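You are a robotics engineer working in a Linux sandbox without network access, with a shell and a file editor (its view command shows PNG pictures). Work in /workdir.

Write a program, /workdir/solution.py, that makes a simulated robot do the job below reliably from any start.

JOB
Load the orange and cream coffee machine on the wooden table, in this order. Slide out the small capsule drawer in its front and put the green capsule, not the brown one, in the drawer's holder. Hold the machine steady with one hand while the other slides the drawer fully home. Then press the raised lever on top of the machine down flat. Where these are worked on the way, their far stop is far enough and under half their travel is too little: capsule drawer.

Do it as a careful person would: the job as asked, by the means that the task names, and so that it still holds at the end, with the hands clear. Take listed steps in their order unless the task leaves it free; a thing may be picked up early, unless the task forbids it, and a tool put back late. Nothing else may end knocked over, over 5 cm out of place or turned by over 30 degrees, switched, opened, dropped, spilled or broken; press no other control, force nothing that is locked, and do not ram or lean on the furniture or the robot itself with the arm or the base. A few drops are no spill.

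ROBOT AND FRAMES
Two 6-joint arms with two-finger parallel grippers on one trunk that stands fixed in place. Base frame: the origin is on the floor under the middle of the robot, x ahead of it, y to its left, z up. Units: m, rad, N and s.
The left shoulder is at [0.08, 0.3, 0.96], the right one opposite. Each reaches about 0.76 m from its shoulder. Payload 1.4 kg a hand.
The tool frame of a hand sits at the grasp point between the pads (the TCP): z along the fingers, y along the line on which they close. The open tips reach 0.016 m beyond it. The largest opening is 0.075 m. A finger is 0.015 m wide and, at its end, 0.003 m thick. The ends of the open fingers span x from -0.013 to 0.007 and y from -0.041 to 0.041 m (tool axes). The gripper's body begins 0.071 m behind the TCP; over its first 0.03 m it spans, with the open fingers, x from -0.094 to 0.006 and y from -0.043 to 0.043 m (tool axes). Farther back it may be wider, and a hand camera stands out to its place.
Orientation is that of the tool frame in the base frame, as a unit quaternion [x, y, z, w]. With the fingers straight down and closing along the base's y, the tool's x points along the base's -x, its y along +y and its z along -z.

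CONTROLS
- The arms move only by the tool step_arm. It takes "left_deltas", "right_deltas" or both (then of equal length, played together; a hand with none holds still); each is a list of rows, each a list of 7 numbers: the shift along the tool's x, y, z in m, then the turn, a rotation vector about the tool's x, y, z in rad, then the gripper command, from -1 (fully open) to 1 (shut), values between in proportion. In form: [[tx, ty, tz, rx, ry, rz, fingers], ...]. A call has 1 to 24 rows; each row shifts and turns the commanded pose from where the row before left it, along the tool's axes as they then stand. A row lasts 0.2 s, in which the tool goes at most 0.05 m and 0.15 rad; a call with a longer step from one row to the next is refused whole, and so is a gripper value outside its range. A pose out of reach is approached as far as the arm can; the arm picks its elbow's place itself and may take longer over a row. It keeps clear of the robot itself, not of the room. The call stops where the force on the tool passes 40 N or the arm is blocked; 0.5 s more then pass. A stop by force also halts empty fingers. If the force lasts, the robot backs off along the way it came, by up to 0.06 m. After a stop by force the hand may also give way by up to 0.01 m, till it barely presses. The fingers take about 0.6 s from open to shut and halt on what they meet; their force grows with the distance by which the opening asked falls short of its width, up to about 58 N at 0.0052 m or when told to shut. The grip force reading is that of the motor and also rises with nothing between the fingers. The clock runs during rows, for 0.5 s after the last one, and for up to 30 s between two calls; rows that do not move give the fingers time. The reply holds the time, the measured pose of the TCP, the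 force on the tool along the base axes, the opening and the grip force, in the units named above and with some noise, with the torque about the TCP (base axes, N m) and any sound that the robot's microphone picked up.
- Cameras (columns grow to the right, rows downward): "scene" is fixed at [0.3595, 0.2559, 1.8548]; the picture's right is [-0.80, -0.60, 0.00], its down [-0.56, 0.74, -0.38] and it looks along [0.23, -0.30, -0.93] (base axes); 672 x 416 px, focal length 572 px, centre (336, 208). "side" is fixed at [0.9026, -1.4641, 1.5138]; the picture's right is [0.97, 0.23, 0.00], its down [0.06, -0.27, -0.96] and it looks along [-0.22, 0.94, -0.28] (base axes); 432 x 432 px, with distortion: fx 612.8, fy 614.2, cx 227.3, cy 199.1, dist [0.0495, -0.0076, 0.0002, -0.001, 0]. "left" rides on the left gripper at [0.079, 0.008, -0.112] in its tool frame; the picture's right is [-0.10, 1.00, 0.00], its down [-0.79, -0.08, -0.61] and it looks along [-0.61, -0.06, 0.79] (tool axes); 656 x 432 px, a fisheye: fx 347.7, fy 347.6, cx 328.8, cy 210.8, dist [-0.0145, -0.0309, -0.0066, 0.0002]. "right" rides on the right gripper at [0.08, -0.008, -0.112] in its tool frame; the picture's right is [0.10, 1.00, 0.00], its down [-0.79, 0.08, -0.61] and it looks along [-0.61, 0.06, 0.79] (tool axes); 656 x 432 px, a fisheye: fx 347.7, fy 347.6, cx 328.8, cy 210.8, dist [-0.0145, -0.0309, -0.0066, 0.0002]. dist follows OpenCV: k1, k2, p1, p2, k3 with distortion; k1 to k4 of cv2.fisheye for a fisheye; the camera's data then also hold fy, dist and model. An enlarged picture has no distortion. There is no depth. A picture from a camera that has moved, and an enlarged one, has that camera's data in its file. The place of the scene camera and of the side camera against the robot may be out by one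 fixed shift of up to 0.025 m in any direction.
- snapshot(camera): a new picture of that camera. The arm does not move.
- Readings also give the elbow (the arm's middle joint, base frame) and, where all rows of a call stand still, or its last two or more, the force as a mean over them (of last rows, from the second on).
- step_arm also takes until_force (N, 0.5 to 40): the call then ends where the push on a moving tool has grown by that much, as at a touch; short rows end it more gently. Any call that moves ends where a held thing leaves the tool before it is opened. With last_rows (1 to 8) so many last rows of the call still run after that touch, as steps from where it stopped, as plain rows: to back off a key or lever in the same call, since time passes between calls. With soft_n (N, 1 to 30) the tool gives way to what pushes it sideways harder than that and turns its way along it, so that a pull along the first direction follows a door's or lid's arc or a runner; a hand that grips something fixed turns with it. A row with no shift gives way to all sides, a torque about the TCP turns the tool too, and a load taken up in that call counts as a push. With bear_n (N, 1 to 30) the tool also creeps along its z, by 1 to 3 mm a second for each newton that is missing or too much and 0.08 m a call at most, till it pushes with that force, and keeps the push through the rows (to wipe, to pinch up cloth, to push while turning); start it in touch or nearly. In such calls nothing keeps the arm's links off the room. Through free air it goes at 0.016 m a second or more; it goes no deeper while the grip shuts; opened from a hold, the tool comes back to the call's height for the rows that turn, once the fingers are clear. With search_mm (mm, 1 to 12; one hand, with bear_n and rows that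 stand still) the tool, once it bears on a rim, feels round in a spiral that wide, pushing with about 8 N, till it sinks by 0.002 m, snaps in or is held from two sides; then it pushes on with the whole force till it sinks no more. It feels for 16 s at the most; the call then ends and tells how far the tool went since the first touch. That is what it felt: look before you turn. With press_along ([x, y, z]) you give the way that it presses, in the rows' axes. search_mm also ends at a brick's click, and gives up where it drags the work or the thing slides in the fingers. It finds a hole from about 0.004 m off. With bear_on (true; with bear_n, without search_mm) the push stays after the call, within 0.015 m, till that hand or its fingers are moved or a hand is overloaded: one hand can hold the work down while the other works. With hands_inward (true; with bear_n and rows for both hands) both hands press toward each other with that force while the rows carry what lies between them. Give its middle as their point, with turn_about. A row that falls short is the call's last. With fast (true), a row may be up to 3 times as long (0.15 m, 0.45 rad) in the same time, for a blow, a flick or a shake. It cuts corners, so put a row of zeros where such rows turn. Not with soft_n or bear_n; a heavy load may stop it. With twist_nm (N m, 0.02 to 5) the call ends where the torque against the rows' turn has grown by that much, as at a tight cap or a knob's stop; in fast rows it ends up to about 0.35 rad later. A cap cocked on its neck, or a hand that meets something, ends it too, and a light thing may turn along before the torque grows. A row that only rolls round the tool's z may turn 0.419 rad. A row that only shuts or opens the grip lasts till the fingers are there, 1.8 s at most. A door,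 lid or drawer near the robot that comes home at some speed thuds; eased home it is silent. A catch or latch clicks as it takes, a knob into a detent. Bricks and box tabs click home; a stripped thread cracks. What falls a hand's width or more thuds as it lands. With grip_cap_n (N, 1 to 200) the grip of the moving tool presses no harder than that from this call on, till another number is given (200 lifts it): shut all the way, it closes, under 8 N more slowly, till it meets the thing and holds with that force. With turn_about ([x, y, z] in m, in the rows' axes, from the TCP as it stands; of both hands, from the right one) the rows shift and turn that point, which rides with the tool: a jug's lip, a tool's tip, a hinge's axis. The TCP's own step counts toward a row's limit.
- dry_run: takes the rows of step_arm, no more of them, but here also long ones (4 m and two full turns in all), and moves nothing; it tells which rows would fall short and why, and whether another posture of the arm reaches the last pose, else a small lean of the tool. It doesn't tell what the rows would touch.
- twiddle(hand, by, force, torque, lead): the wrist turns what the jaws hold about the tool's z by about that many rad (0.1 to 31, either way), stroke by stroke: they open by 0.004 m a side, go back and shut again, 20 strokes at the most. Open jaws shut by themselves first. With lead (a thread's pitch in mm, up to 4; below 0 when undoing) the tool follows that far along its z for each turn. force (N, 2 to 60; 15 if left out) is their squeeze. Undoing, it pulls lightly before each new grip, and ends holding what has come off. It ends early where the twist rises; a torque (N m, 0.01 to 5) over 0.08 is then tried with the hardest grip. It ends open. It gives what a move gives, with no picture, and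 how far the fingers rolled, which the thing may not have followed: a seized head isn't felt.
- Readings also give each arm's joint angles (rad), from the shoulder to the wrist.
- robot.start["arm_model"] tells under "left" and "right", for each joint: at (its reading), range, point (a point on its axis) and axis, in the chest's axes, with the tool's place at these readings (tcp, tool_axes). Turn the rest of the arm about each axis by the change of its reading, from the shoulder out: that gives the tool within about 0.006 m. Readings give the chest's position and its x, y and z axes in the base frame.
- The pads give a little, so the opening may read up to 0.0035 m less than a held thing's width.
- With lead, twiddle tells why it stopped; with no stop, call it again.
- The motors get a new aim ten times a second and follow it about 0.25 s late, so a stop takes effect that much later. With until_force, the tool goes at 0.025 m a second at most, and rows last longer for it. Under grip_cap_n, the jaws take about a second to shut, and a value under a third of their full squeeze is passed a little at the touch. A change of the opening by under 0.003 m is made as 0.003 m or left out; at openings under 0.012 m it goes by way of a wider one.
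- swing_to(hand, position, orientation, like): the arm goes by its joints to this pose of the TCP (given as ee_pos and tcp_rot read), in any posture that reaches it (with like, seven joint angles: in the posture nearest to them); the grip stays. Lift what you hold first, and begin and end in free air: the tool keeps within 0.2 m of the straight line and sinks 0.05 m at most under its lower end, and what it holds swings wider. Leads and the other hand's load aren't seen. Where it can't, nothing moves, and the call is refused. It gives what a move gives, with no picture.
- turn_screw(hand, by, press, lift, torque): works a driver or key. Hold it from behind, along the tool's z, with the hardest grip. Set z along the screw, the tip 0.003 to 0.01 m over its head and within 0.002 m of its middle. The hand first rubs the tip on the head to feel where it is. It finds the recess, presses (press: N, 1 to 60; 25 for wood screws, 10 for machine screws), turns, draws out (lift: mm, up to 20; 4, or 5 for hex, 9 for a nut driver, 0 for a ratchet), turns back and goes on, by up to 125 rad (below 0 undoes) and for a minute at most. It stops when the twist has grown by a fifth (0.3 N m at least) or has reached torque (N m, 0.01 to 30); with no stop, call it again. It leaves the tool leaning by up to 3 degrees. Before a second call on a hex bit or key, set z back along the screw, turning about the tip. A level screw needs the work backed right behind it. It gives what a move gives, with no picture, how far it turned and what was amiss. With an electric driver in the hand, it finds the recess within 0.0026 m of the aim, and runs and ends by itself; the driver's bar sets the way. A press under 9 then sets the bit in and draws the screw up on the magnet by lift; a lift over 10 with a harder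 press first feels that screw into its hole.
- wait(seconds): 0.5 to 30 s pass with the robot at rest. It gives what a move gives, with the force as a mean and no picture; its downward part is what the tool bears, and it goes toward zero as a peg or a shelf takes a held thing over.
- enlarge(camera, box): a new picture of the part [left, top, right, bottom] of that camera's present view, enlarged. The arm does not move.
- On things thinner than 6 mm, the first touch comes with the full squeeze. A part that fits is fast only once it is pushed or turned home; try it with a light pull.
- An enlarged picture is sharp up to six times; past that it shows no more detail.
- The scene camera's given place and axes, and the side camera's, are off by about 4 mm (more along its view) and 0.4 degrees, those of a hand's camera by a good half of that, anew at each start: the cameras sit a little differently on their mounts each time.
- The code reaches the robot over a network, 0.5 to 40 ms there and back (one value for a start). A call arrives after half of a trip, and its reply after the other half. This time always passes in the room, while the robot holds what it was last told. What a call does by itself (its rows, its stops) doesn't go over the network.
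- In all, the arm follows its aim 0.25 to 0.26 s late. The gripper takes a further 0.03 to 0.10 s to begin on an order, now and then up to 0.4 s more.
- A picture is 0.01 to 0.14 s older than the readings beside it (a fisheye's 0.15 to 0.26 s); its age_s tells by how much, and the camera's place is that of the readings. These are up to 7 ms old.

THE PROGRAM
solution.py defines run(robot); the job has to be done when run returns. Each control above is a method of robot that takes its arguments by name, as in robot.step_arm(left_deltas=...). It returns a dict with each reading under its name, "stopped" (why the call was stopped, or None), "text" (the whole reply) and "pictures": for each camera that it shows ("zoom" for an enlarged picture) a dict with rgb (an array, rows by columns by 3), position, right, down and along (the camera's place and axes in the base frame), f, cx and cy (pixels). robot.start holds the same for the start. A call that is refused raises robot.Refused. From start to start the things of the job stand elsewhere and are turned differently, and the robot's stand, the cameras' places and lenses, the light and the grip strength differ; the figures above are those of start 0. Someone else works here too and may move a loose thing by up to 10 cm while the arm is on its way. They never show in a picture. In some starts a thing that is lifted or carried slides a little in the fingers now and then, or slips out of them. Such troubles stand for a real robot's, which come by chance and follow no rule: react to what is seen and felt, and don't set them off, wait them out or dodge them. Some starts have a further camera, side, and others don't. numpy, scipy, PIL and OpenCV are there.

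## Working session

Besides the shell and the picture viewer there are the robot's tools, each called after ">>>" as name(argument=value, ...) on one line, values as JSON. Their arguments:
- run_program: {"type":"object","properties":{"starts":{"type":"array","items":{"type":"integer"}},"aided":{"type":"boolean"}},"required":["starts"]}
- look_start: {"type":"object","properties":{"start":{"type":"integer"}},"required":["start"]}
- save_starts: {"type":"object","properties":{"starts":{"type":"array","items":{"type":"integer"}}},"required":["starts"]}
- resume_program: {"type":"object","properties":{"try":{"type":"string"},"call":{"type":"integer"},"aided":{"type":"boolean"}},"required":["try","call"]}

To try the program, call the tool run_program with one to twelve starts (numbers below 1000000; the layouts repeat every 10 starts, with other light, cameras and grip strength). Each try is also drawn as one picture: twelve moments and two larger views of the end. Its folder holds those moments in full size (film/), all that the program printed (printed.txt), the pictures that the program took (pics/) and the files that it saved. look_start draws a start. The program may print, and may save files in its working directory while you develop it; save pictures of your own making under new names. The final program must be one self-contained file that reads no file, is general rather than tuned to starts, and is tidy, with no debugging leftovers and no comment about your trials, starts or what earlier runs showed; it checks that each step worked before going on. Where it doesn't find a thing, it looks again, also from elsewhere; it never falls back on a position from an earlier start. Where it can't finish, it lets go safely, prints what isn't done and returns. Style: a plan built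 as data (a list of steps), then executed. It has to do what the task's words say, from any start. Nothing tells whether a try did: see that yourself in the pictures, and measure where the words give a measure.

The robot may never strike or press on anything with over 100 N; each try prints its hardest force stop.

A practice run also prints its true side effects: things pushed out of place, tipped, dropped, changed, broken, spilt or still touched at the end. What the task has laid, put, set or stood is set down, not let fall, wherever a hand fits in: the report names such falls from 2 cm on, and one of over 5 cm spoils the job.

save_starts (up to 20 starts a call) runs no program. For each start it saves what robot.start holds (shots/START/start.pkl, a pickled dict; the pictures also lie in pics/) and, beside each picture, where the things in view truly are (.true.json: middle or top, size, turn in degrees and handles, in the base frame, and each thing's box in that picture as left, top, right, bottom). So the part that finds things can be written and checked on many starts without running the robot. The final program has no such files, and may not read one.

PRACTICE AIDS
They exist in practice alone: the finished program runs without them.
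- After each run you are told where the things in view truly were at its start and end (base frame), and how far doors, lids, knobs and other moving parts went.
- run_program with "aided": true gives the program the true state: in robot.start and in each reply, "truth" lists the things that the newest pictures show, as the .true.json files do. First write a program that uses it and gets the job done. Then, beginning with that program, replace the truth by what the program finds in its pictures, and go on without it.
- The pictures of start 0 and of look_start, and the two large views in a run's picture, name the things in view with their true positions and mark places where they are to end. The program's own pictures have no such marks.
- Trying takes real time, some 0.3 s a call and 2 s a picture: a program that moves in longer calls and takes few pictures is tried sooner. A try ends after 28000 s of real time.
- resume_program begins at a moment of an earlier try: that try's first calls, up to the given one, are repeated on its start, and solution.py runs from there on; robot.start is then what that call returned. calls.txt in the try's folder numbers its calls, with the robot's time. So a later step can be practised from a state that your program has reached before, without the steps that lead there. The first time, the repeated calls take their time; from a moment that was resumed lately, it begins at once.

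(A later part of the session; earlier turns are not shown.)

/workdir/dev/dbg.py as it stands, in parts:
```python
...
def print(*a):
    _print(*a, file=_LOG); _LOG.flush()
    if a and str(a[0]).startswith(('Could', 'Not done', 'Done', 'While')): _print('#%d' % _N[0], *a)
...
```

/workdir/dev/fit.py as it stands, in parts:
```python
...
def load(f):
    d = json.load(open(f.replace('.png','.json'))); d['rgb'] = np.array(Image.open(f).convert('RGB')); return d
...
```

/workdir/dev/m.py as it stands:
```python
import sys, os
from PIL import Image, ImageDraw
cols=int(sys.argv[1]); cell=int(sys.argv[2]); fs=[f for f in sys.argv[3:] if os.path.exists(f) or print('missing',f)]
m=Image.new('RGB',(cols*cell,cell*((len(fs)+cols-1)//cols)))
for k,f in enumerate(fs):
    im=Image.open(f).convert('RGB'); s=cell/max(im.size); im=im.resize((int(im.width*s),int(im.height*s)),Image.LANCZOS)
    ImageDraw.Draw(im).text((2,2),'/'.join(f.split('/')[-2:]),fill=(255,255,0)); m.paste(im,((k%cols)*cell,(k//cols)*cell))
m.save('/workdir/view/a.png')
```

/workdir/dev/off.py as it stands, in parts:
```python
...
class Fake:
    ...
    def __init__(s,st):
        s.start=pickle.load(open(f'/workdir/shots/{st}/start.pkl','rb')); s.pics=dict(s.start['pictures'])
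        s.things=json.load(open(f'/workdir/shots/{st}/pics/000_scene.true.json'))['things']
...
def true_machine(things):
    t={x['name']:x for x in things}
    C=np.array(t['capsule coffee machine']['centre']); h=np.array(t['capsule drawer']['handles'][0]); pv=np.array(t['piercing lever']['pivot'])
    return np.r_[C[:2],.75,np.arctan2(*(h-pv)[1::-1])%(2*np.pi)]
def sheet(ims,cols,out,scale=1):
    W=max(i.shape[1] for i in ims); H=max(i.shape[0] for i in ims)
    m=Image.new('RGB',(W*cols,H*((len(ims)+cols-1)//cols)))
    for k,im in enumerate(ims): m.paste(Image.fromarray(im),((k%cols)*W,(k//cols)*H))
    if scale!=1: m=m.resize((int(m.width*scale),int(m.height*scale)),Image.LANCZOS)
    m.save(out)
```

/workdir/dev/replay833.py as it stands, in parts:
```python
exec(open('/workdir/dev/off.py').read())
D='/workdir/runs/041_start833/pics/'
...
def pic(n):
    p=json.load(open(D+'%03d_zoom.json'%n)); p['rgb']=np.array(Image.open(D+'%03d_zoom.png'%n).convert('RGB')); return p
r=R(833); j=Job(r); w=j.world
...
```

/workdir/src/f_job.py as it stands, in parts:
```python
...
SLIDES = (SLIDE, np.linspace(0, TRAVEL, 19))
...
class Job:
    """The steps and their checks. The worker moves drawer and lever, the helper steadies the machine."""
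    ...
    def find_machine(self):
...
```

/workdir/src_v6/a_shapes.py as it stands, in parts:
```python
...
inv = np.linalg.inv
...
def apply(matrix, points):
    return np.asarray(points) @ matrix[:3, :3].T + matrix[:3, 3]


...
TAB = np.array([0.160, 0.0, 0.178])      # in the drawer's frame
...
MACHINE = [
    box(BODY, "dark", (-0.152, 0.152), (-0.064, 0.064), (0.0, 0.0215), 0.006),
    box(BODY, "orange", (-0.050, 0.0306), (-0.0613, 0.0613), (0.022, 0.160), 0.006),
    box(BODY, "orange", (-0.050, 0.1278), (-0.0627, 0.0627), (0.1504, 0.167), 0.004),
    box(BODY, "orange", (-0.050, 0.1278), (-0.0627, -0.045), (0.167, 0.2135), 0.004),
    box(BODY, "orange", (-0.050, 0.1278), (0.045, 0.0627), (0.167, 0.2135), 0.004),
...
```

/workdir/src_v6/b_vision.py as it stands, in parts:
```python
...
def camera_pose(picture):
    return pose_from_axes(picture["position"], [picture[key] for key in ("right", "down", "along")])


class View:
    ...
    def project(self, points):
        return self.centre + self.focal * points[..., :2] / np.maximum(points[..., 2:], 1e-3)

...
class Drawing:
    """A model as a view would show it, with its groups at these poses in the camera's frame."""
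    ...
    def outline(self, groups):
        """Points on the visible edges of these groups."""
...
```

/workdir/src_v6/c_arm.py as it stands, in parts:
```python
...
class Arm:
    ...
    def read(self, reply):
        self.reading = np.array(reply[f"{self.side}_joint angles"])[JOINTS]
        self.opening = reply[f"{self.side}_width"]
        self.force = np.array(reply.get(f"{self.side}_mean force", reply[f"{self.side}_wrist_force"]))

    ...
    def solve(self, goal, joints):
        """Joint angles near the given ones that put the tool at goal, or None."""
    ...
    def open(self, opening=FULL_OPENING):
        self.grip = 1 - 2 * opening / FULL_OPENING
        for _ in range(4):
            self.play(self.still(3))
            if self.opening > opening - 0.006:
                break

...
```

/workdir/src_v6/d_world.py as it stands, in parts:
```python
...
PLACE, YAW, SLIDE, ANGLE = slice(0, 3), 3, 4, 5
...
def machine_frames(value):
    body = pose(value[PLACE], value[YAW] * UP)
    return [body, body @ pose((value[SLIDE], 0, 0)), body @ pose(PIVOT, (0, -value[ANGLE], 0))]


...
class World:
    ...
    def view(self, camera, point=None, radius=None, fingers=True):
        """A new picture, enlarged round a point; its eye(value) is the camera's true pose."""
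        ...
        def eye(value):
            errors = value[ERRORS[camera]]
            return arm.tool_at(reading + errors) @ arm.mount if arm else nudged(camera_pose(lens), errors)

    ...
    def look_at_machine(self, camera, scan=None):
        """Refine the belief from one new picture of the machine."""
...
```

View /workdir/runs/045_start1040/film.png

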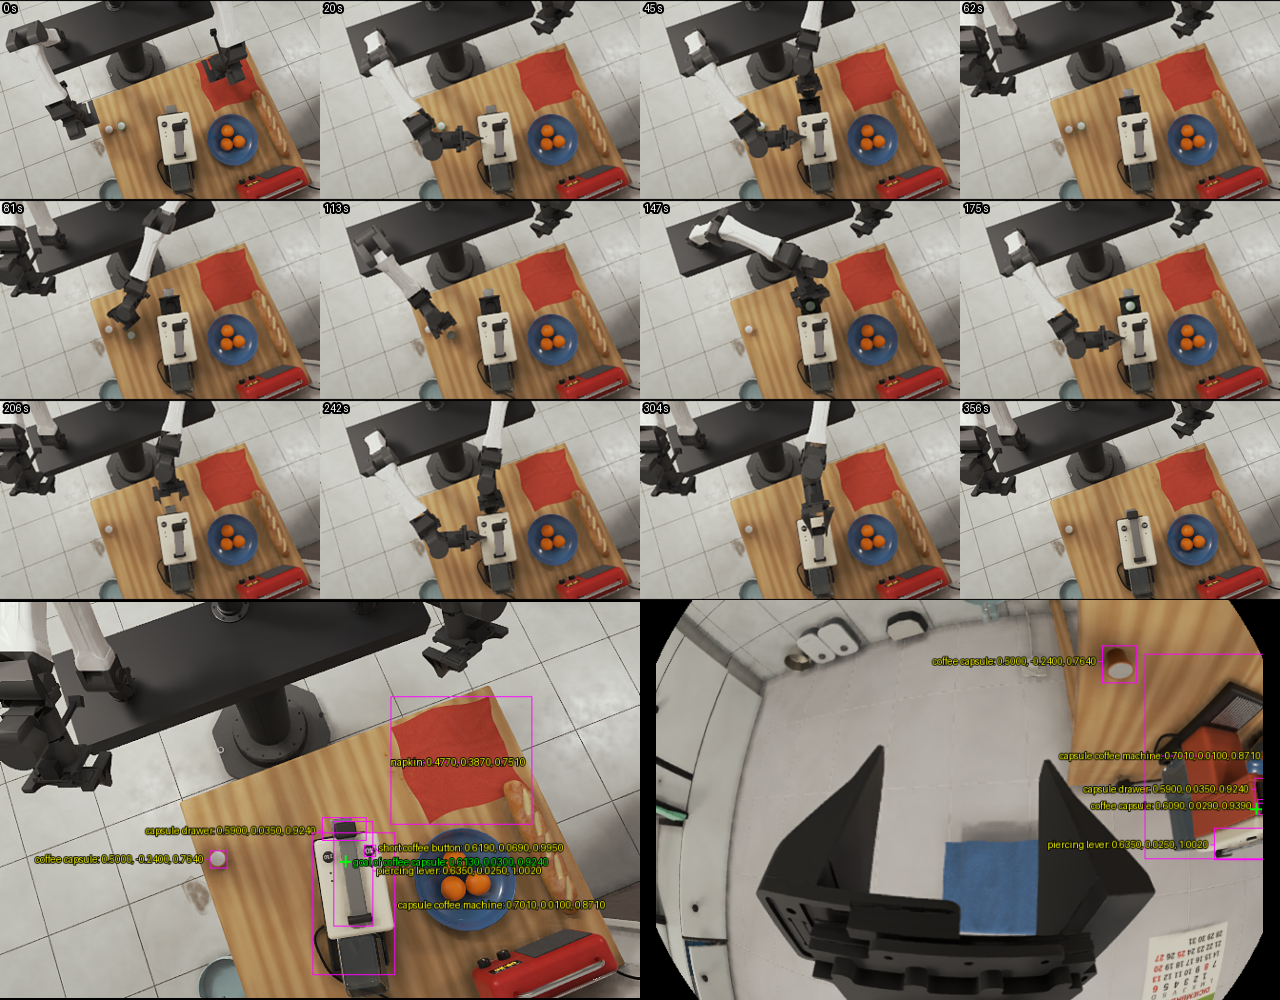

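```bash
cd /workdir && python3 dev/m.py 4 380 $(for n in 114 153 156 157 158 167 173 175 200 203 250 252; do echo runs/045_start1040/pics/${n}_zoom.png; done); cat > solution.py <<'E'
def run(robot):
    robot.wait(seconds=0.5)
E
```

```text
(no output)
```

View /workdir/view/a.png

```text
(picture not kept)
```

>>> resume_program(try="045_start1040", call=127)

```text
start 1040: the program ran to its end; ended at 210 s after 1 calls; force stops 0; side effects: none; picture: runs/046_start1040/film.png
truly, at the start (base frame, m): capsule drawer middle [0.576, 0.042, 0.924], slid to 0.0 (shut 0.0, open 0.072); coffee capsule middle [0.506, -0.181, 0.764], turned -28.0 degrees; capsule holder top [0.599, 0.037, 0.924], turned -103.0 degrees; capsule coffee machine middle [0.687, 0.017, 0.871], turned -103.0 degrees; piercing lever middle [0.66, 0.023, 1.079], turned to 54.3 degrees (shut 0.0, open 55.0); crumb of crust middle [0.428, 0.244, 0.753], turned -46.0 degrees; crumb of crust middle [0.405, 0.228, 0.751], turned 22.0 degrees; crumb of crust middle [0.45, 0.224, 0.752], turned -113.0 degrees; crumb of crust middle [0.475, 0.24, 0.752], turned 180.0 degrees; coffee capsule middle [0.5, -0.24, 0.764], turned -180.0 degrees; napkin middle [0.477, 0.387, 0.751], its own corners [[0.62, 0.525, 0.751], [0.36, 0.532, 0.753], [0.345, 0.266, 0.751], [0.605, 0.259, 0.752]], 100% lying open; short coffee button middle [0.606, 0.075, 0.995], slid to -0.0 (shut 0.0, open 0.002); mandarin middle [0.708, 0.27, 0.779], turned 180.0 degrees; long coffee button middle [0.588, -0.001, 0.995], slid to -0.0 (shut 0.0, open 0.002); fruit bowl middle [0.75, 0.27, 0.779], turned -180.0 degrees; mandarin middle [0.763, 0.242, 0.778], turned 180.0 degrees
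truly, at the end (base frame, m): capsule drawer middle [0.575, 0.04, 0.924], slid to 0.0 (shut 0.0, open 0.072); coffee capsule middle [0.595, 0.034, 0.939], turned -50.0 degrees; capsule holder top [0.598, 0.035, 0.924], turned -102.0 degrees; capsule coffee machine middle [0.687, 0.016, 0.871], turned -102.0 degrees; piercing lever middle [0.66, 0.022, 1.079], turned to 54.4 degrees (shut 0.0, open 55.0); napkin middle [0.477, 0.387, 0.751], its own corners [[0.62, 0.525, 0.751], [0.36, 0.532, 0.753], [0.345, 0.266, 0.751], [0.605, 0.259, 0.752]], 100% lying open; crumb of crust middle [0.428, 0.244, 0.753], turned -46.0 degrees; crumb of crust middle [0.405, 0.228, 0.751], turned 22.0 degrees; crumb of crust middle [0.45, 0.224, 0.752], turned -113.0 degrees; crumb of crust middle [0.475, 0.24, 0.752], turned 180.0 degrees; coffee capsule middle [0.5, -0.24, 0.764], turned -180.0 degrees; short coffee button middle [0.605, 0.074, 0.995], slid to -0.0 (shut 0.0, open 0.002)
truly, parts that move: capsule drawer slides from 0 (shut) to 72 (open) mm: 0 at the start, 0 to 70.9 on the way, 0 at the end; piercing lever turns from 0 (shut) to 55 (open) degrees: 54.3 at the start, 54.3 to 54.4 on the way, 54.4 at the end; short coffee button slides from 0 (shut) to 2 (open) mm: -0 at the start, -0 to -0 on the way, -0 at the end; long coffee button slides from 0 (shut) to 2 (open) mm: -0 at the start, -0 to -0 on the way, -0 at the end
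```

>>> resume_program(try="045_start1040", call=170)

```text
start 1040: the program ran to its end; ended at 270 s after 1 calls; force stops 0; side effects: none; picture: runs/047_start1040/film.png
truly, at the start (base frame, m): capsule drawer middle [0.576, 0.042, 0.924], slid to 0.0 (shut 0.0, open 0.072); coffee capsule middle [0.506, -0.181, 0.764], turned -28.0 degrees; capsule holder top [0.599, 0.037, 0.924], turned -103.0 degrees; capsule coffee machine middle [0.687, 0.017, 0.871], turned -103.0 degrees; piercing lever middle [0.66, 0.023, 1.079], turned to 54.3 degrees (shut 0.0, open 55.0); crumb of crust middle [0.428, 0.244, 0.753], turned -46.0 degrees; crumb of crust middle [0.405, 0.228, 0.751], turned 22.0 degrees; crumb of crust middle [0.45, 0.224, 0.752], turned -113.0 degrees; crumb of crust middle [0.475, 0.24, 0.752], turned 180.0 degrees; coffee capsule middle [0.5, -0.24, 0.764], turned -180.0 degrees; napkin middle [0.477, 0.387, 0.751], its own corners [[0.62, 0.525, 0.751], [0.36, 0.532, 0.753], [0.345, 0.266, 0.751], [0.605, 0.259, 0.752]], 100% lying open; short coffee button middle [0.606, 0.075, 0.995], slid to -0.0 (shut 0.0, open 0.002); mandarin middle [0.708, 0.27, 0.779], turned 180.0 degrees; long coffee button middle [0.588, -0.001, 0.995], slid to -0.0 (shut 0.0, open 0.002); fruit bowl middle [0.75, 0.27, 0.779], turned -180.0 degrees; mandarin middle [0.763, 0.242, 0.778], turned 180.0 degrees
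truly, at the end (base frame, m): capsule drawer middle [0.59, 0.035, 0.924], slid to 0.0 (shut 0.0, open 0.072); coffee capsule middle [0.61, 0.028, 0.939], turned -50.0 degrees; capsule holder top [0.613, 0.03, 0.924], turned -103.0 degrees; capsule coffee machine middle [0.701, 0.01, 0.871], turned -103.0 degrees; piercing lever middle [0.674, 0.016, 1.079], turned to 54.4 degrees (shut 0.0, open 55.0); napkin middle [0.477, 0.387, 0.751], its own corners [[0.62, 0.525, 0.751], [0.36, 0.532, 0.753], [0.345, 0.266, 0.751], [0.605, 0.259, 0.752]], 100% lying open; crumb of crust middle [0.428, 0.244, 0.753], turned -46.0 degrees; crumb of crust middle [0.405, 0.228, 0.751], turned 22.0 degrees; crumb of crust middle [0.45, 0.224, 0.752], turned -113.0 degrees; crumb of crust middle [0.475, 0.24, 0.752], turned 180.0 degrees; coffee capsule middle [0.5, -0.24, 0.764], turned -180.0 degrees; short coffee button middle [0.619, 0.069, 0.995], slid to -0.0 (shut 0.0, open 0.002)
truly, parts that move: capsule drawer slides from 0 (shut) to 72 (open) mm: 0 at the start, 0 to 0 on the way, 0 at the end; piercing lever turns from 0 (shut) to 55 (open) degrees: 54.3 at the start, 54.3 to 54.4 on the way, 54.4 at the end; short coffee button slides from 0 (shut) to 2 (open) mm: -0 at the start, -0 to -0 on the way, -0 at the end; long coffee button slides from 0 (shut) to 2 (open) mm: -0 at the start, -0 to -0 on the way, -0 at the end
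```

```bash
cd /workdir && cp final_v4.py solution.py && wc -l solution.py
```

```text
1579 solution.py
```

>>> save_starts(starts=[1040])

```text
shots/1040: start.pkl, pics/000_scene.true.json, pics/000_right.true.json, pics/000_left.true.json, pics/000_side.true.json
```

```bash
cd /workdir && cat > dev/replay1040.py <<'E'
exec(open('/workdir/dev/off.py').read())
D='/workdir/runs/045_start1040/pics/'
class R(Fake):
    def enlarge(s,camera,box): s.last=s.q.pop(0); return {'pictures':{'zoom':s.last},'text':''}
def pic(n):
    p=json.load(open(D+'%03d_zoom.json'%n)); p['rgb']=np.array(Image.open(D+'%03d_zoom.png'%n).convert('RGB')); return p
r=R(1040); j=Job(r); w=j.world
def put(side,n,op):
    a=w.arms[side]; p=pic(n); q=a.solve(camera_pose(p)@inv(a.mount),a.reading); a.reading=q; a.opening=op; r.q=[p]; return p
def home(side):
    a=w.arms[side]; a.reading=a.solve(a.home,a.rest); a.opening=.075
def show(n): print(n, w.value[:3], 'yaw %.1f slide %.4f +- %.4f'%(np.degrees(w.value[3]),w.value[SLIDE],w.spread[SLIDE,SLIDE]**.5))
ims=[]
def draw(cam):
    r.q=[r.last]; v=w.view(cam); fr=[inv(v.eye(w.value))@f for f in machine_frames(w.value)]
    e=Drawing(v,MACHINE,fr).outline((0,1,2)); c=v.project(apply(fr[1],TAB[None]))[0].astype(int); R_=60 if cam=='scene' else 120
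    im=cv2.resize(np.ascontiguousarray(r.last['rgb'][max(0,c[1]-R_):c[1]+R_,c[0]-R_:c[0]+R_]),None,fx=240/R_,fy=240/R_,interpolation=cv2.INTER_CUBIC)
    for p,g in zip(e.pixel,e.group): cv2.circle(im,tuple(int(x) for x in (p-(c[0]-R_,max(0,c[1]-R_))+.5)*240/R_),2,(255,0,255) if g==1 else (0,255,255),-1)
    ims.append(im)
print('true',true_machine(r.things))
r.q=[pic(1),pic(2)]; print(w.find_machine('scene')); show(2)
home('left');home('right'); r.q=[pic(6)]; w.look_at_machine('scene',SLIDES); show(6); draw('scene')
def hands(L):
  for side,n,op,s in L:
    put(side,n,op)
    if s: w.value[SLIDE]=s
    w.look_at_machine(side); show(n)
def scene(n,s=None):
    if s is not None: w.value[SLIDE]=s
    home('left');home('right'); r.q=[pic(n)]; w.look_at_machine('scene',SLIDES); show(n); draw('scene')
hands([('right',8,.075,None),('right',13,0,None),('right',16,0,None),('left',23,.075,None),('left',26,.075,None),('left',35,.044,.016),('left',40,.044,.07)])
scene(51)
hands([('right',119,.075,None),('right',124,0,None),('right',126,0,None),('left',133,.075,None),('left',136,.075,None)])
scene(153,0.0)
saved=(w.value.copy(),w.spread.copy())
put('left',173,.075); w.look_at_machine('left',SLIDES); show('173 with scan'); draw('left')
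w.value,w.spread=saved[0].copy(),saved[1].copy()
scene(158)
hands([('right',161,.075,None),('right',165,0,None),('right',167,0,None),('left',173,.075,None),('left',175,.075,None)])
scene(200,0.0)
sheet(ims,3,'/workdir/view/a.png')
E
python3 dev/replay1040.py; sed -n 208,364p solution.py
```

```text
true [0.687 0.017 0.75  2.919]
True
2 [0.694 0.033 0.761] yaw 166.8 slide -0.0002 +- 0.0008
6 [0.694 0.033 0.761] yaw 166.8 slide 0.0062 +- 0.0009
8 [0.695 0.024 0.761] yaw 167.0 slide 0.0057 +- 0.0016
13 [0.696 0.024 0.76 ] yaw 167.1 slide 0.0056 +- 0.0013
16 [0.696 0.026 0.76 ] yaw 166.8 slide 0.0054 +- 0.0009
23 [0.695 0.025 0.758] yaw 167.6 slide 0.0054 +- 0.0014
26 [0.691 0.03  0.758] yaw 167.8 slide 0.0052 +- 0.0015
35 [0.691 0.032 0.758] yaw 167.9 slide 0.0156 +- 0.0021
40 [0.69  0.032 0.758] yaw 168.2 slide 0.0694 +- 0.0024
51 [0.691 0.028 0.759] yaw 167.2 slide 0.0687 +- 0.0010
119 [0.692 0.028 0.759] yaw 167.5 slide 0.0690 +- 0.0014
124 [0.692 0.027 0.759] yaw 167.5 slide 0.0684 +- 0.0008
126 [0.692 0.028 0.759] yaw 167.9 slide 0.0679 +- 0.0013
133 [0.691 0.026 0.757] yaw 168.1 slide 0.0702 +- 0.0013
136 [0.691 0.026 0.757] yaw 168.2 slide 0.0699 +- 0.0013
153 [0.692 0.025 0.757] yaw 167.6 slide 0.0061 +- 0.0009
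173 with scan [0.692 0.025 0.757] yaw 167.8 slide 0.0001 +- 0.0013
158 [0.692 0.025 0.757] yaw 167.5 slide 0.0061 +- 0.0009
161 [0.693 0.024 0.757] yaw 168.0 slide 0.0050 +- 0.0014
165 [0.694 0.024 0.757] yaw 168.0 slide 0.0050 +- 0.0009
167 [0.695 0.026 0.757] yaw 167.7 slide 0.0049 +- 0.0007
173 [0.694 0.027 0.757] yaw 167.9 slide 0.0038 +- 0.0012
175 [0.694 0.027 0.757] yaw 167.9 slide 0.0033 +- 0.0012


def camera_pose(picture):
    return pose_from_axes(picture["position"], [picture[key] for key in ("right", "down", "along")])


class View:
    """An undistorted picture as colour maps, with the pixels that no arm hides."""

    def __init__(self, picture):
        self.focal = picture["f"]
        self.centre = np.array([picture["cx"], picture["cy"]]) - 0.5
        logs = np.log(cv2.GaussianBlur(picture["rgb"].astype(np.float32), (0, 0), 0.8) + 25)
        red, green, blue = np.moveaxis(logs, 2, 0)
        self.maps = np.stack([logs.max(2), 1.5 * (red - green), 1.5 * (blue - red) + 0.5 * green,
                              2.0 * (green - np.maximum(red, blue))])
        self.free = np.ones(red.shape, bool)
        self.size = np.array(red.shape[::-1])
        self.blurred = {}

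    def project(self, points):
        return self.centre + self.focal * points[..., :2] / np.maximum(points[..., 2:], 1e-3)

    def rays(self, pixels):
        return np.c_[(pixels - self.centre) / self.focal, np.ones(len(pixels))]

    def index(self, pixels):
        whole = np.clip(np.rint(pixels).astype(int), 0, self.size - 1)
        return whole[..., 1], whole[..., 0]

    def sample(self, channel, pixels):
        channel = np.broadcast_to(channel, pixels.shape[:-1])
        return map_coordinates(self.maps, [channel, pixels[..., 1], pixels[..., 0]], order=1, mode="nearest")

    def cover(self, hulls):
        """The pixels that these convex pieces, given in the camera's frame, cover."""
        mask = np.zeros(self.free.shape, np.uint8)
        for hull in hulls:
            if hull[:, 2].min() > 0.002:
                cv2.fillConvexPoly(mask, cv2.convexHull(np.rint(self.project(hull)).astype(np.int32)), 1)
        return mask

    def hide(self, hulls):
        reach = 2 * int(0.015 * self.focal) + 1
        self.free &= cv2.dilate(self.cover(hulls), np.ones((reach, reach), np.uint8)) == 0


def silhouette(view, part, frame, gap=7.0):
    """Points along a part's outline and their outward normals, and the planes that bound it."""
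    corners = apply(frame, part.corners)
    start = corners[cv2.convexHull(view.project(corners).astype(np.float32), returnPoints=False)[:, 0]]
    end = np.roll(start, -1, axis=0)
    planes = np.cross(start, end)
    planes *= -np.sign(planes @ corners.mean(0))[:, None] / (norm(planes, axis=1)[:, None] + 1e-12)
    ends = np.r_[0, np.cumsum(norm(view.project(end) - view.project(start), axis=1))]
    along = np.arange(gap / 2, min(ends[-1], 6000), gap)
    edge = np.searchsorted(ends, along) - 1
    share = ((along - ends[edge]) / (ends[edge + 1] - ends[edge]))[:, None]
    points = start[edge] * (1 - share) + end[edge] * share + part.rounding * planes[edge]
    return points, planes[edge], planes


class Drawing:
    """A model as a view would show it, with its groups at these poses in the camera's frame."""

    def __init__(self, view, parts, frames):
        self.view, self.parts = view, parts
        self.eyes = np.array([inv(frame) for frame in frames])
        self.paints = np.array([part.paint for part in parts] + ["none"])
        self.points, self.normals, self.bounds = zip(*[silhouette(view, part, frames[part.group]) for part in parts])

    def seen_at(self, pixels):
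        """The index of the nearest part at each pixel, -1 for none."""
        rays = self.view.rays(pixels)
        depth, who = np.full(len(rays), np.inf), np.full(len(rays), -1)
        for k, (part, planes) in enumerate(zip(self.parts, self.bounds)):
            eye = self.eyes[part.group]
            slabs = (np.array([part.low, part.high]) - eye[:3, 3])[:, None] / (rays @ eye[:3, :3].T + 1e-12)
            enter, leave = slabs.min(0).max(1), slabs.max(0).min(1)
            hit = (0 < enter) & (enter < np.minimum(leave, depth))
            hit &= (rays @ planes.T).max(1) * enter < part.rounding + 1e-5
            depth[hit], who[hit] = enter[hit], k
        return who

    def outline(self, groups):
        """Points on the visible edges of these groups."""
        owner = np.repeat(np.arange(len(self.parts)), [len(points) for points in self.points])
        group = np.array([part.group for part in self.parts])[owner]
        points, normal = np.vstack(self.points), np.vstack(self.normals)[:, :2]
        pixel = self.view.project(points)
        keep = np.isin(group, groups) & (points[:, 2] > 0.01) & ((pixel > 4) & (pixel < self.view.size - 5)).all(1)
        owner, group, points, pixel = owner[keep], group[keep], points[keep], pixel[keep]
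        normal = normal[keep] / norm(normal[keep], axis=1)[:, None]
        inside, outside = self.paints[owner], self.paints[self.seen_at(pixel + 3 * normal)]
        channel, sign = np.zeros(len(owner), int), np.zeros(len(owner))
        for near, far, colour, way in CONTRASTS[::-1]:
            match = ((inside == near) | (near is None)) & ((outside == far) | (far is None))
            channel[match], sign[match] = colour, way
        keep = (sign != 0) & (inside != outside) & (inside != "vague") & ((outside != "vague") | (inside == "green"))
        keep &= self.seen_at(pixel - 3 * normal) == owner
        local = np.einsum("nij,nj->ni", self.eyes[group, :3], np.c_[points, np.ones(len(points))])
        return Outline(*[field[keep] for field in (group, local, pixel, normal, channel, sign)])


def contrast(view, edges, shifts, blur):
    """How well the picture agrees with each edge point, for each shift of the outline."""
    if blur not in view.blurred:
        view.blurred[blur] = np.stack([cv2.GaussianBlur(m, (0, 0), blur) for m in view.maps])
    inner, outer = [view.index((edges.pixel + way * 2.4 * blur * edges.normal)[:, None] + shifts) for way in (-1, 1)]
    channel = edges.channel[:, None]
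    step = view.blurred[blur][(channel, *inner)] - view.blurred[blur][(channel, *outer)]
    return np.clip(edges.sign[:, None] * step, -0.5, 0.5) * (view.free[inner] & view.free[outer])


def best_shift(view, edges, reach):
    """(agreement, shift in pixels) of the shift of the whole outline that suits the picture best."""
    steps = np.arange(-reach, reach + 1, 4)
    shifts = np.stack(np.meshgrid(steps, steps), -1).reshape(-1, 2)
    agreement = contrast(view, edges, shifts, 2.5).sum(0)
    return agreement.max(), shifts[agreement.argmax()]


def nearest_edges(view, edges, reach):
    """For each edge point, the way along its normal to the picture's edge, and a weight for it."""
    steps = np.arange(-reach - 2, reach + 2.1)
    profile = view.sample(edges.channel[:, None], edges.pixel[:, None] + steps[:, None] * edges.normal[:, None])
    slope, steps = (profile[:, :-2] - profile[:, 2:]) * edges.sign[:, None], steps[1:-1]
    best = (slope * np.exp(-0.5 * (steps / reach) ** 2))[:, 1:-1].argmax(1) + 1
    before, peak, after = [slope[np.arange(len(best)), best + k] for k in (-1, 0, 1)]
    way = steps[best] + np.clip(0.5 * (before - after) / np.minimum(before - 2 * peak + after, -1e-6), -1, 1)
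    free = view.free[view.index(edges.pixel + way[:, None] * edges.normal)]
    return way, np.clip((peak - 0.06) / 0.12, 0, 1) * (free & (peak >= before) & (peak >= after))


def fit(view, parts, groups, model, prior, spread, search=0, guess=None, reaches=REACHES):
    """Update a Gaussian belief so that these groups, posed by model(value), lie on the picture's edges."""
    value, stiffness = (prior if guess is None else guess).copy(), inv(spread)
    for reach in [None] * bool(search) + list(reaches):
        edges = Drawing(view, parts, model(value)).outline(groups)
        if len(edges.pixel) < 10:
            return Fit(prior, spread, 0, 0.0)

        def across(trial):
            frames = np.array(model(trial))[edges.group]
            pixel = view.project(np.einsum("nij,nj->ni", frames[:, :3, :3], edges.point) + frames[:, :3, 3])
            return ((pixel - edges.pixel) * edges.normal).sum(1)

        slopes = np.stack([across(value + 1e-5 * unit) / 1e-5 for unit in np.eye(len(value))], 1)
        if reach is None:
            way, trust, scale = edges.normal @ best_shift(view, edges, search)[1], np.full(len(slopes), 1e-3), np.inf
        else:
            (way, trust), scale = nearest_edges(view, edges, reach), reach / 4
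            trust = trust * min(1.0, 1 / scale ** 2) / 4
        change = np.zeros(len(value))
        for _ in range(8):
            weight = trust / (1 + ((way - slopes @ change) / scale) ** 2) ** 2
            information = slopes.T @ (slopes * weight[:, None]) + stiffnessTraceback (most recent call last):
  File "/workdir/dev/replay1040.py", line 40, in <module>
    scene(200,0.0)
    ~~~~~^^^^^^^^^
  File "/workdir/dev/replay1040.py", line 30, in scene
    home('left');home('right'); r.q=[pic(n)]; w.look_at_machine('scene',SLIDES); show(n); draw('scene')
                                              ~~~~~~~~~~~~~~~~~^^^^^^^^^^^^^^^^
  File "solution", line 741, in look_at_machine
  File "solution", line 31, in require
    hands([('right',8,.075,None),('right',13,0,None),('right',16,0,None),('left',23,.075,None),('left',26,.075,None),('left',35,.044,.016),('left',40,.044,.07)])
            ^^^^^^^^^^^^^^^^^^^^^^^^
Trouble: the scene camera does not show the machine as expected
```

View /workdir/view/a.png

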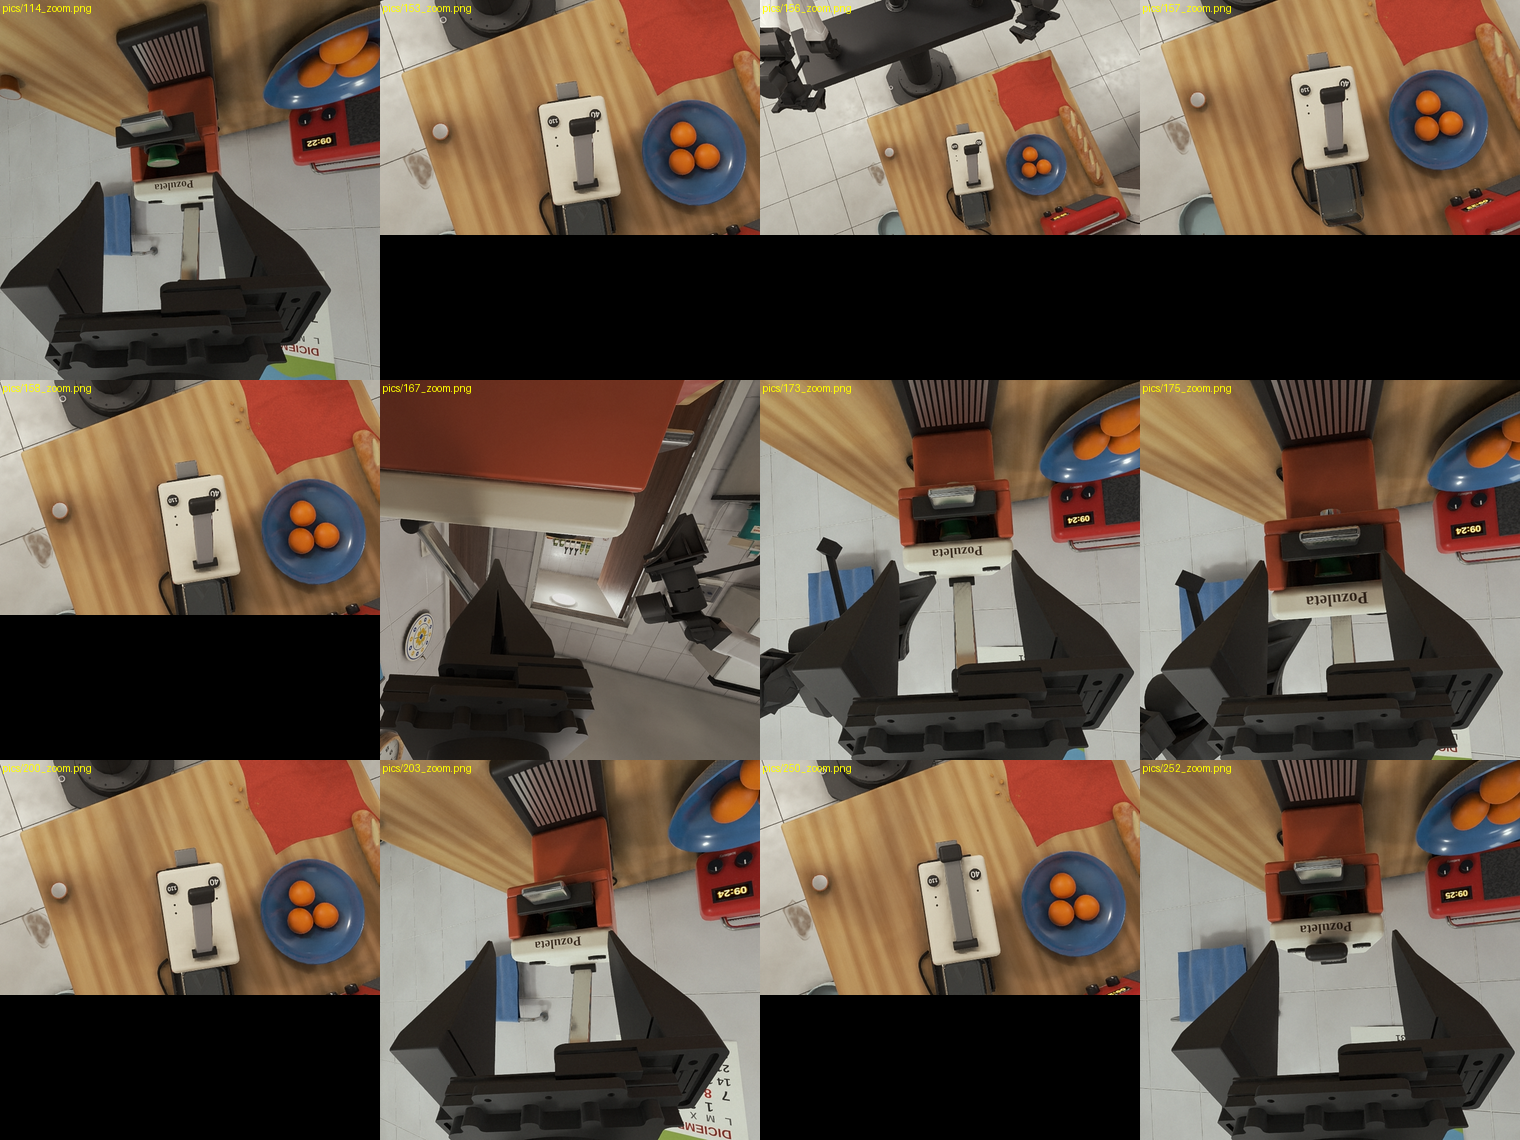

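```bash
cd /workdir && sed -i '/^scene(200,0.0)/d' dev/replay1040.py && python3 dev/replay1040.py >/dev/null; sed -n 1395,1535p solution.py
```

```text
        arm.open()

    def take_capsule(self):
        """Pick the capsule up, after righting it or moving it on the table where that is needed."""
        for _ in range(5):
            self.lift_capsule()
            if self.handling.seating(self.carrier, self.in_hand)[0] > 0.2:
                return
            self.set_down()
            self.find_capsule()
        raise Trouble("the capsule can't be taken in a way that suits the holder")

    def check_opening(self, arm):
        require(0.024 < arm.opening < 0.043, f"the capsule is not in the fingers ({arm.opening:.3f} m open)")

    def check_in_hand(self):
        """Make sure that the capsule is in the fingers, and see how it sits there now."""
        arm, world = self.carrier, self.world
        self.check_opening(arm)
        view = world.view(arm.side, apply(arm.tool, self.in_hand[:3, 3]), 0.045, fingers=False)
        guesses = [arm.tool @ pose(PINCH, (0, turn, 0)) @ pose(-PINCH) @ self.in_hand for turn in (0, -0.4, 0.4)]
        found = world.best_capsule(view, [(guess, [0.005] * 3 + [0.15] * 3) for guess in guesses])
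        require(found is not None, "the capsule is not seen in the fingers")
        self.in_hand = inv(arm.tool) @ found

    def seating_pose(self):
        rating, tool = self.handling.seating(self.carrier, self.in_hand)
        require(rating > 0, "the holder can't be reached with the capsule as it sits in the fingers")
        return tool

    def set_capsule(self):
        arm = self.carrier
        self.planner.travel(arm, raised(self.seating_pose(), 0.06))
        for height in (0.024, 0.019):
            self.check_in_hand()
            self.world.look_at_machine(arm.side)
            tool = self.seating_pose()
            arm.settle(raised(tool, height), shift=0.008)
        arm.move(raised(tool, 0.009), shift=0.005)
        arm.move(raised(tool, 0.003), shift=0.005)
        arm.open(GRASP_OPENING)
        self.carrier = None
        arm.move(raised(arm.tool, 0.04), shift=0.012)
        arm.open()

    def stands_in_holder(self):
        self.planner.go_home(self.helper)
        self.survey(self.worker)
        seat = self.handling.seat()
        view = self.world.view(self.worker.side, seat[:3, 3], 0.05)
        found, overlap = self.world.fit_capsule(view, seat, (0.003, 0.003, 0.006, 0.2, 0.2, 0.001))
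        return overlap > 0.45 and abs(found[2, 3] - seat[2, 3]) < 0.005 and found[2, 2] > np.cos(rad(15))

    def check_seated(self):
        require(self.stands_in_holder(), "the capsule does not stand in the holder")

    # The lever

    def held_angle(self):
        x, _, z = apply(inv(self.world.frame()) @ self.worker.tool, PINCH) - PIVOT
        return np.arctan2(z, x) - np.arctan2(KNOB_SPOT[2], KNOB_SPOT[0])

    def look_at_lever(self):
        """A steep lever shows its angle from above, a low one from the front."""
        self.overview(ANGLES)
        self.survey(self.worker, LOW_ANGLES if self.world.value[ANGLE] < rad(28) else None)

    def grip_knob(self):
        world, arm = self.world, self.worker
        self.look_at_lever()
        for distance in (0.07, 0.035):
            self.planner.travel(arm, backed(self.at_knob(world.value[ANGLE]), distance))
            world.look_at_knob(arm.side)
        arm.settle(self.at_knob(world.value[ANGLE]))
        arm.shut(KNOB_GRIP)
        require(0.038 < arm.opening < 0.05, f"the fingers have not got the lever's knob (opening {arm.opening:.3f} m)")

    def press_lever(self):
        """Work the pinched knob down in short strokes, each just hard enough to gain a few degrees.

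        Under one long push the soft arm would slam the lever down as soon as it gives.
        """
        self.share_work(lambda arm: self.planner.reach(arm, [self.at_knob(RAISED), self.at_knob(0)]))
        world, arm = self.world, self.worker
        self.grip_knob()
        force, angle, clicks, stalls = 4.0, self.held_angle(), world.clicks, 0
        while force < MOST_LEVER_FORCE and arm.opening > 0.035 and stalls < (1 if world.clicks > clicks else 6):
            forward = min(force * np.sin(angle), 2 + 0.25 * force)   # more would tip the machine
            push = world.frame()[:3, :3] @ (forward, 0, -np.sqrt(force ** 2 - forward ** 2))
            arm.press(self.at_knob(angle), push, lasting=4.0, shift=0.04)
            gain, angle = np.degrees(angle - self.held_angle()), self.held_angle()
            force = max(2.0, force + np.clip(0.6 * (2.2 - gain), -5, 1.3))
            stalls += angle < rad(6) and gain < 1
        world.value[ANGLE] = max(angle, 0.0)
        arm.relax()
        arm.open()
        arm.move(backed(arm.tool, 0.05))

    def check_lever_flat(self):
        self.look_at_lever()
        angle = np.degrees(self.world.value[ANGLE])
        require(angle < 3, f"the lever stands at {angle:.0f} degrees")

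    # Letting go

    def clear_hands(self):
        for arm in self.world.arms.values():
            self.planner.go_home(arm)

    def check_clear(self):
        for arm in self.world.arms.values():
            require(self.planner.clearance(arm, arm.joints, arm.opening) > ROOM, f"the {arm.side} hand is not clear")

    def free_hand(self, arm):
        """Take the pressure off a hand, open it and draw it back."""
        arm.relax()
        if arm is self.helper and self.holding:
            self.release_machine()
        elif arm.grip > -1:
            arm.open()
            arm.move(backed(arm.tool, 0.04))

    def put_back(self):
        """Set the capsule down if it is still between the fingers."""
        self.carrier.shut(CAPSULE_GRIP)
        if self.carrier.opening > 0.024:
            self.set_down()

    def let_go(self):
        """Set down what is held and draw both hands back, as far as each of these moves succeeds."""
        moves = [self.put_back] if self.carrier else []
        if self.worker:
            moves += [lambda: self.free_hand(self.worker), lambda: self.free_hand(self.helper), self.clear_hands]
        for move in moves:
            try:
                move()
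            except (Trouble, ValueError, cv2.error) as trouble:
                print(f"While letting go: {trouble}.")
        self.carrier, self.variety = None, 0.3
```

View /workdir/view/a.png

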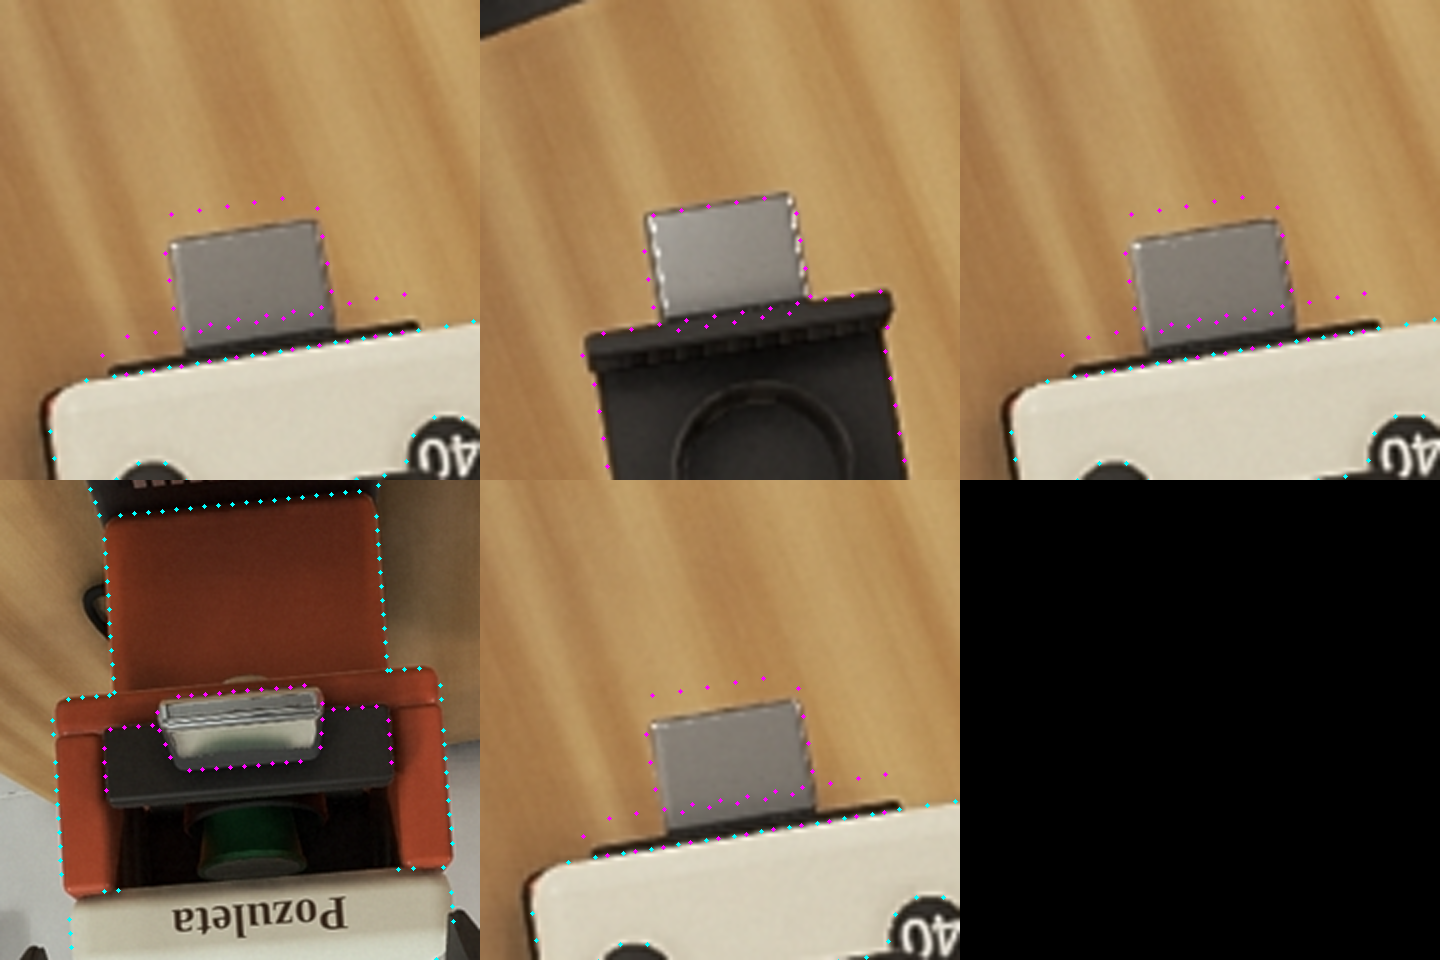

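>>> save_starts(starts=[802,810,821,844,855,866,877,888,899,922,937])

```text
shots/802: start.pkl, pics/000_scene.true.json, pics/000_right.true.json, pics/000_left.true.json, pics/000_side.true.json
shots/810: start.pkl, pics/000_scene.true.json, pics/000_right.true.json, pics/000_left.true.json, pics/000_side.true.json
shots/821: start.pkl, pics/000_scene.true.json, pics/000_right.true.json, pics/000_left.true.json, pics/000_side.true.json
shots/844: start.pkl, pics/000_scene.true.json, pics/000_right.true.json, pics/000_left.true.json, pics/000_side.true.json
shots/855: start.pkl, pics/000_scene.true.json, pics/000_right.true.json, pics/000_left.true.json, pics/000_side.true.json
shots/866: start.pkl, pics/000_scene.true.json, pics/000_right.true.json, pics/000_left.true.json, pics/000_side.true.json
shots/877: start.pkl, pics/000_scene.true.json, pics/000_right.true.json, pics/000_left.true.json, pics/000_side.true.json
shots/888: start.pkl, pics/000_scene.true.json, pics/000_right.true.json, pics/000_left.true.json, pics/000_side.true.json
shots/899: start.pkl, pics/000_scene.true.json, pics/000_right.true.json, pics/000_left.true.json, pics/000_side.true.json
shots/922: start.pkl, pics/000_scene.true.json, pics/000_right.true.json, pics/000_left.true.json, pics/000_side.true.json
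shots/937: start.pkl, pics/000_scene.true.json, pics/000_right.true.json, pics/000_left.true.json, pics/000_side.true.json
```

>>> save_starts(starts=[1151,1262,1373,1484,1595,1606,1717,1828,1939,2043,2156])

```text
shots/1151: start.pkl, pics/000_scene.true.json, pics/000_right.true.json, pics/000_left.true.json, pics/000_side.true.json
shots/1262: start.pkl, pics/000_scene.true.json, pics/000_right.true.json, pics/000_left.true.json, pics/000_side.true.json
shots/1373: start.pkl, pics/000_scene.true.json, pics/000_right.true.json, pics/000_left.true.json, pics/000_side.true.json
shots/1484: start.pkl, pics/000_scene.true.json, pics/000_right.true.json, pics/000_left.true.json, pics/000_side.true.json
shots/1595: start.pkl, pics/000_scene.true.json, pics/000_right.true.json, pics/000_left.true.json, pics/000_side.true.json
shots/1606: start.pkl, pics/000_scene.true.json, pics/000_right.true.json, pics/000_left.true.json, pics/000_side.true.json
shots/1717: start.pkl, pics/000_scene.true.json, pics/000_right.true.json, pics/000_left.true.json, pics/000_side.true.json
shots/1828: start.pkl, pics/000_scene.true.json, pics/000_right.true.json, pics/000_left.true.json, pics/000_side.true.json
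shots/1939: start.pkl, pics/000_scene.true.json, pics/000_right.true.json, pics/000_left.true.json, pics/000_side.true.json
shots/2043: start.pkl, pics/000_scene.true.json, pics/000_right.true.json, pics/000_left.true.json, pics/000_side.true.json
shots/2156: start.pkl, pics/000_scene.true.json, pics/000_right.true.json, pics/000_left.true.json, pics/000_side.true.json
```

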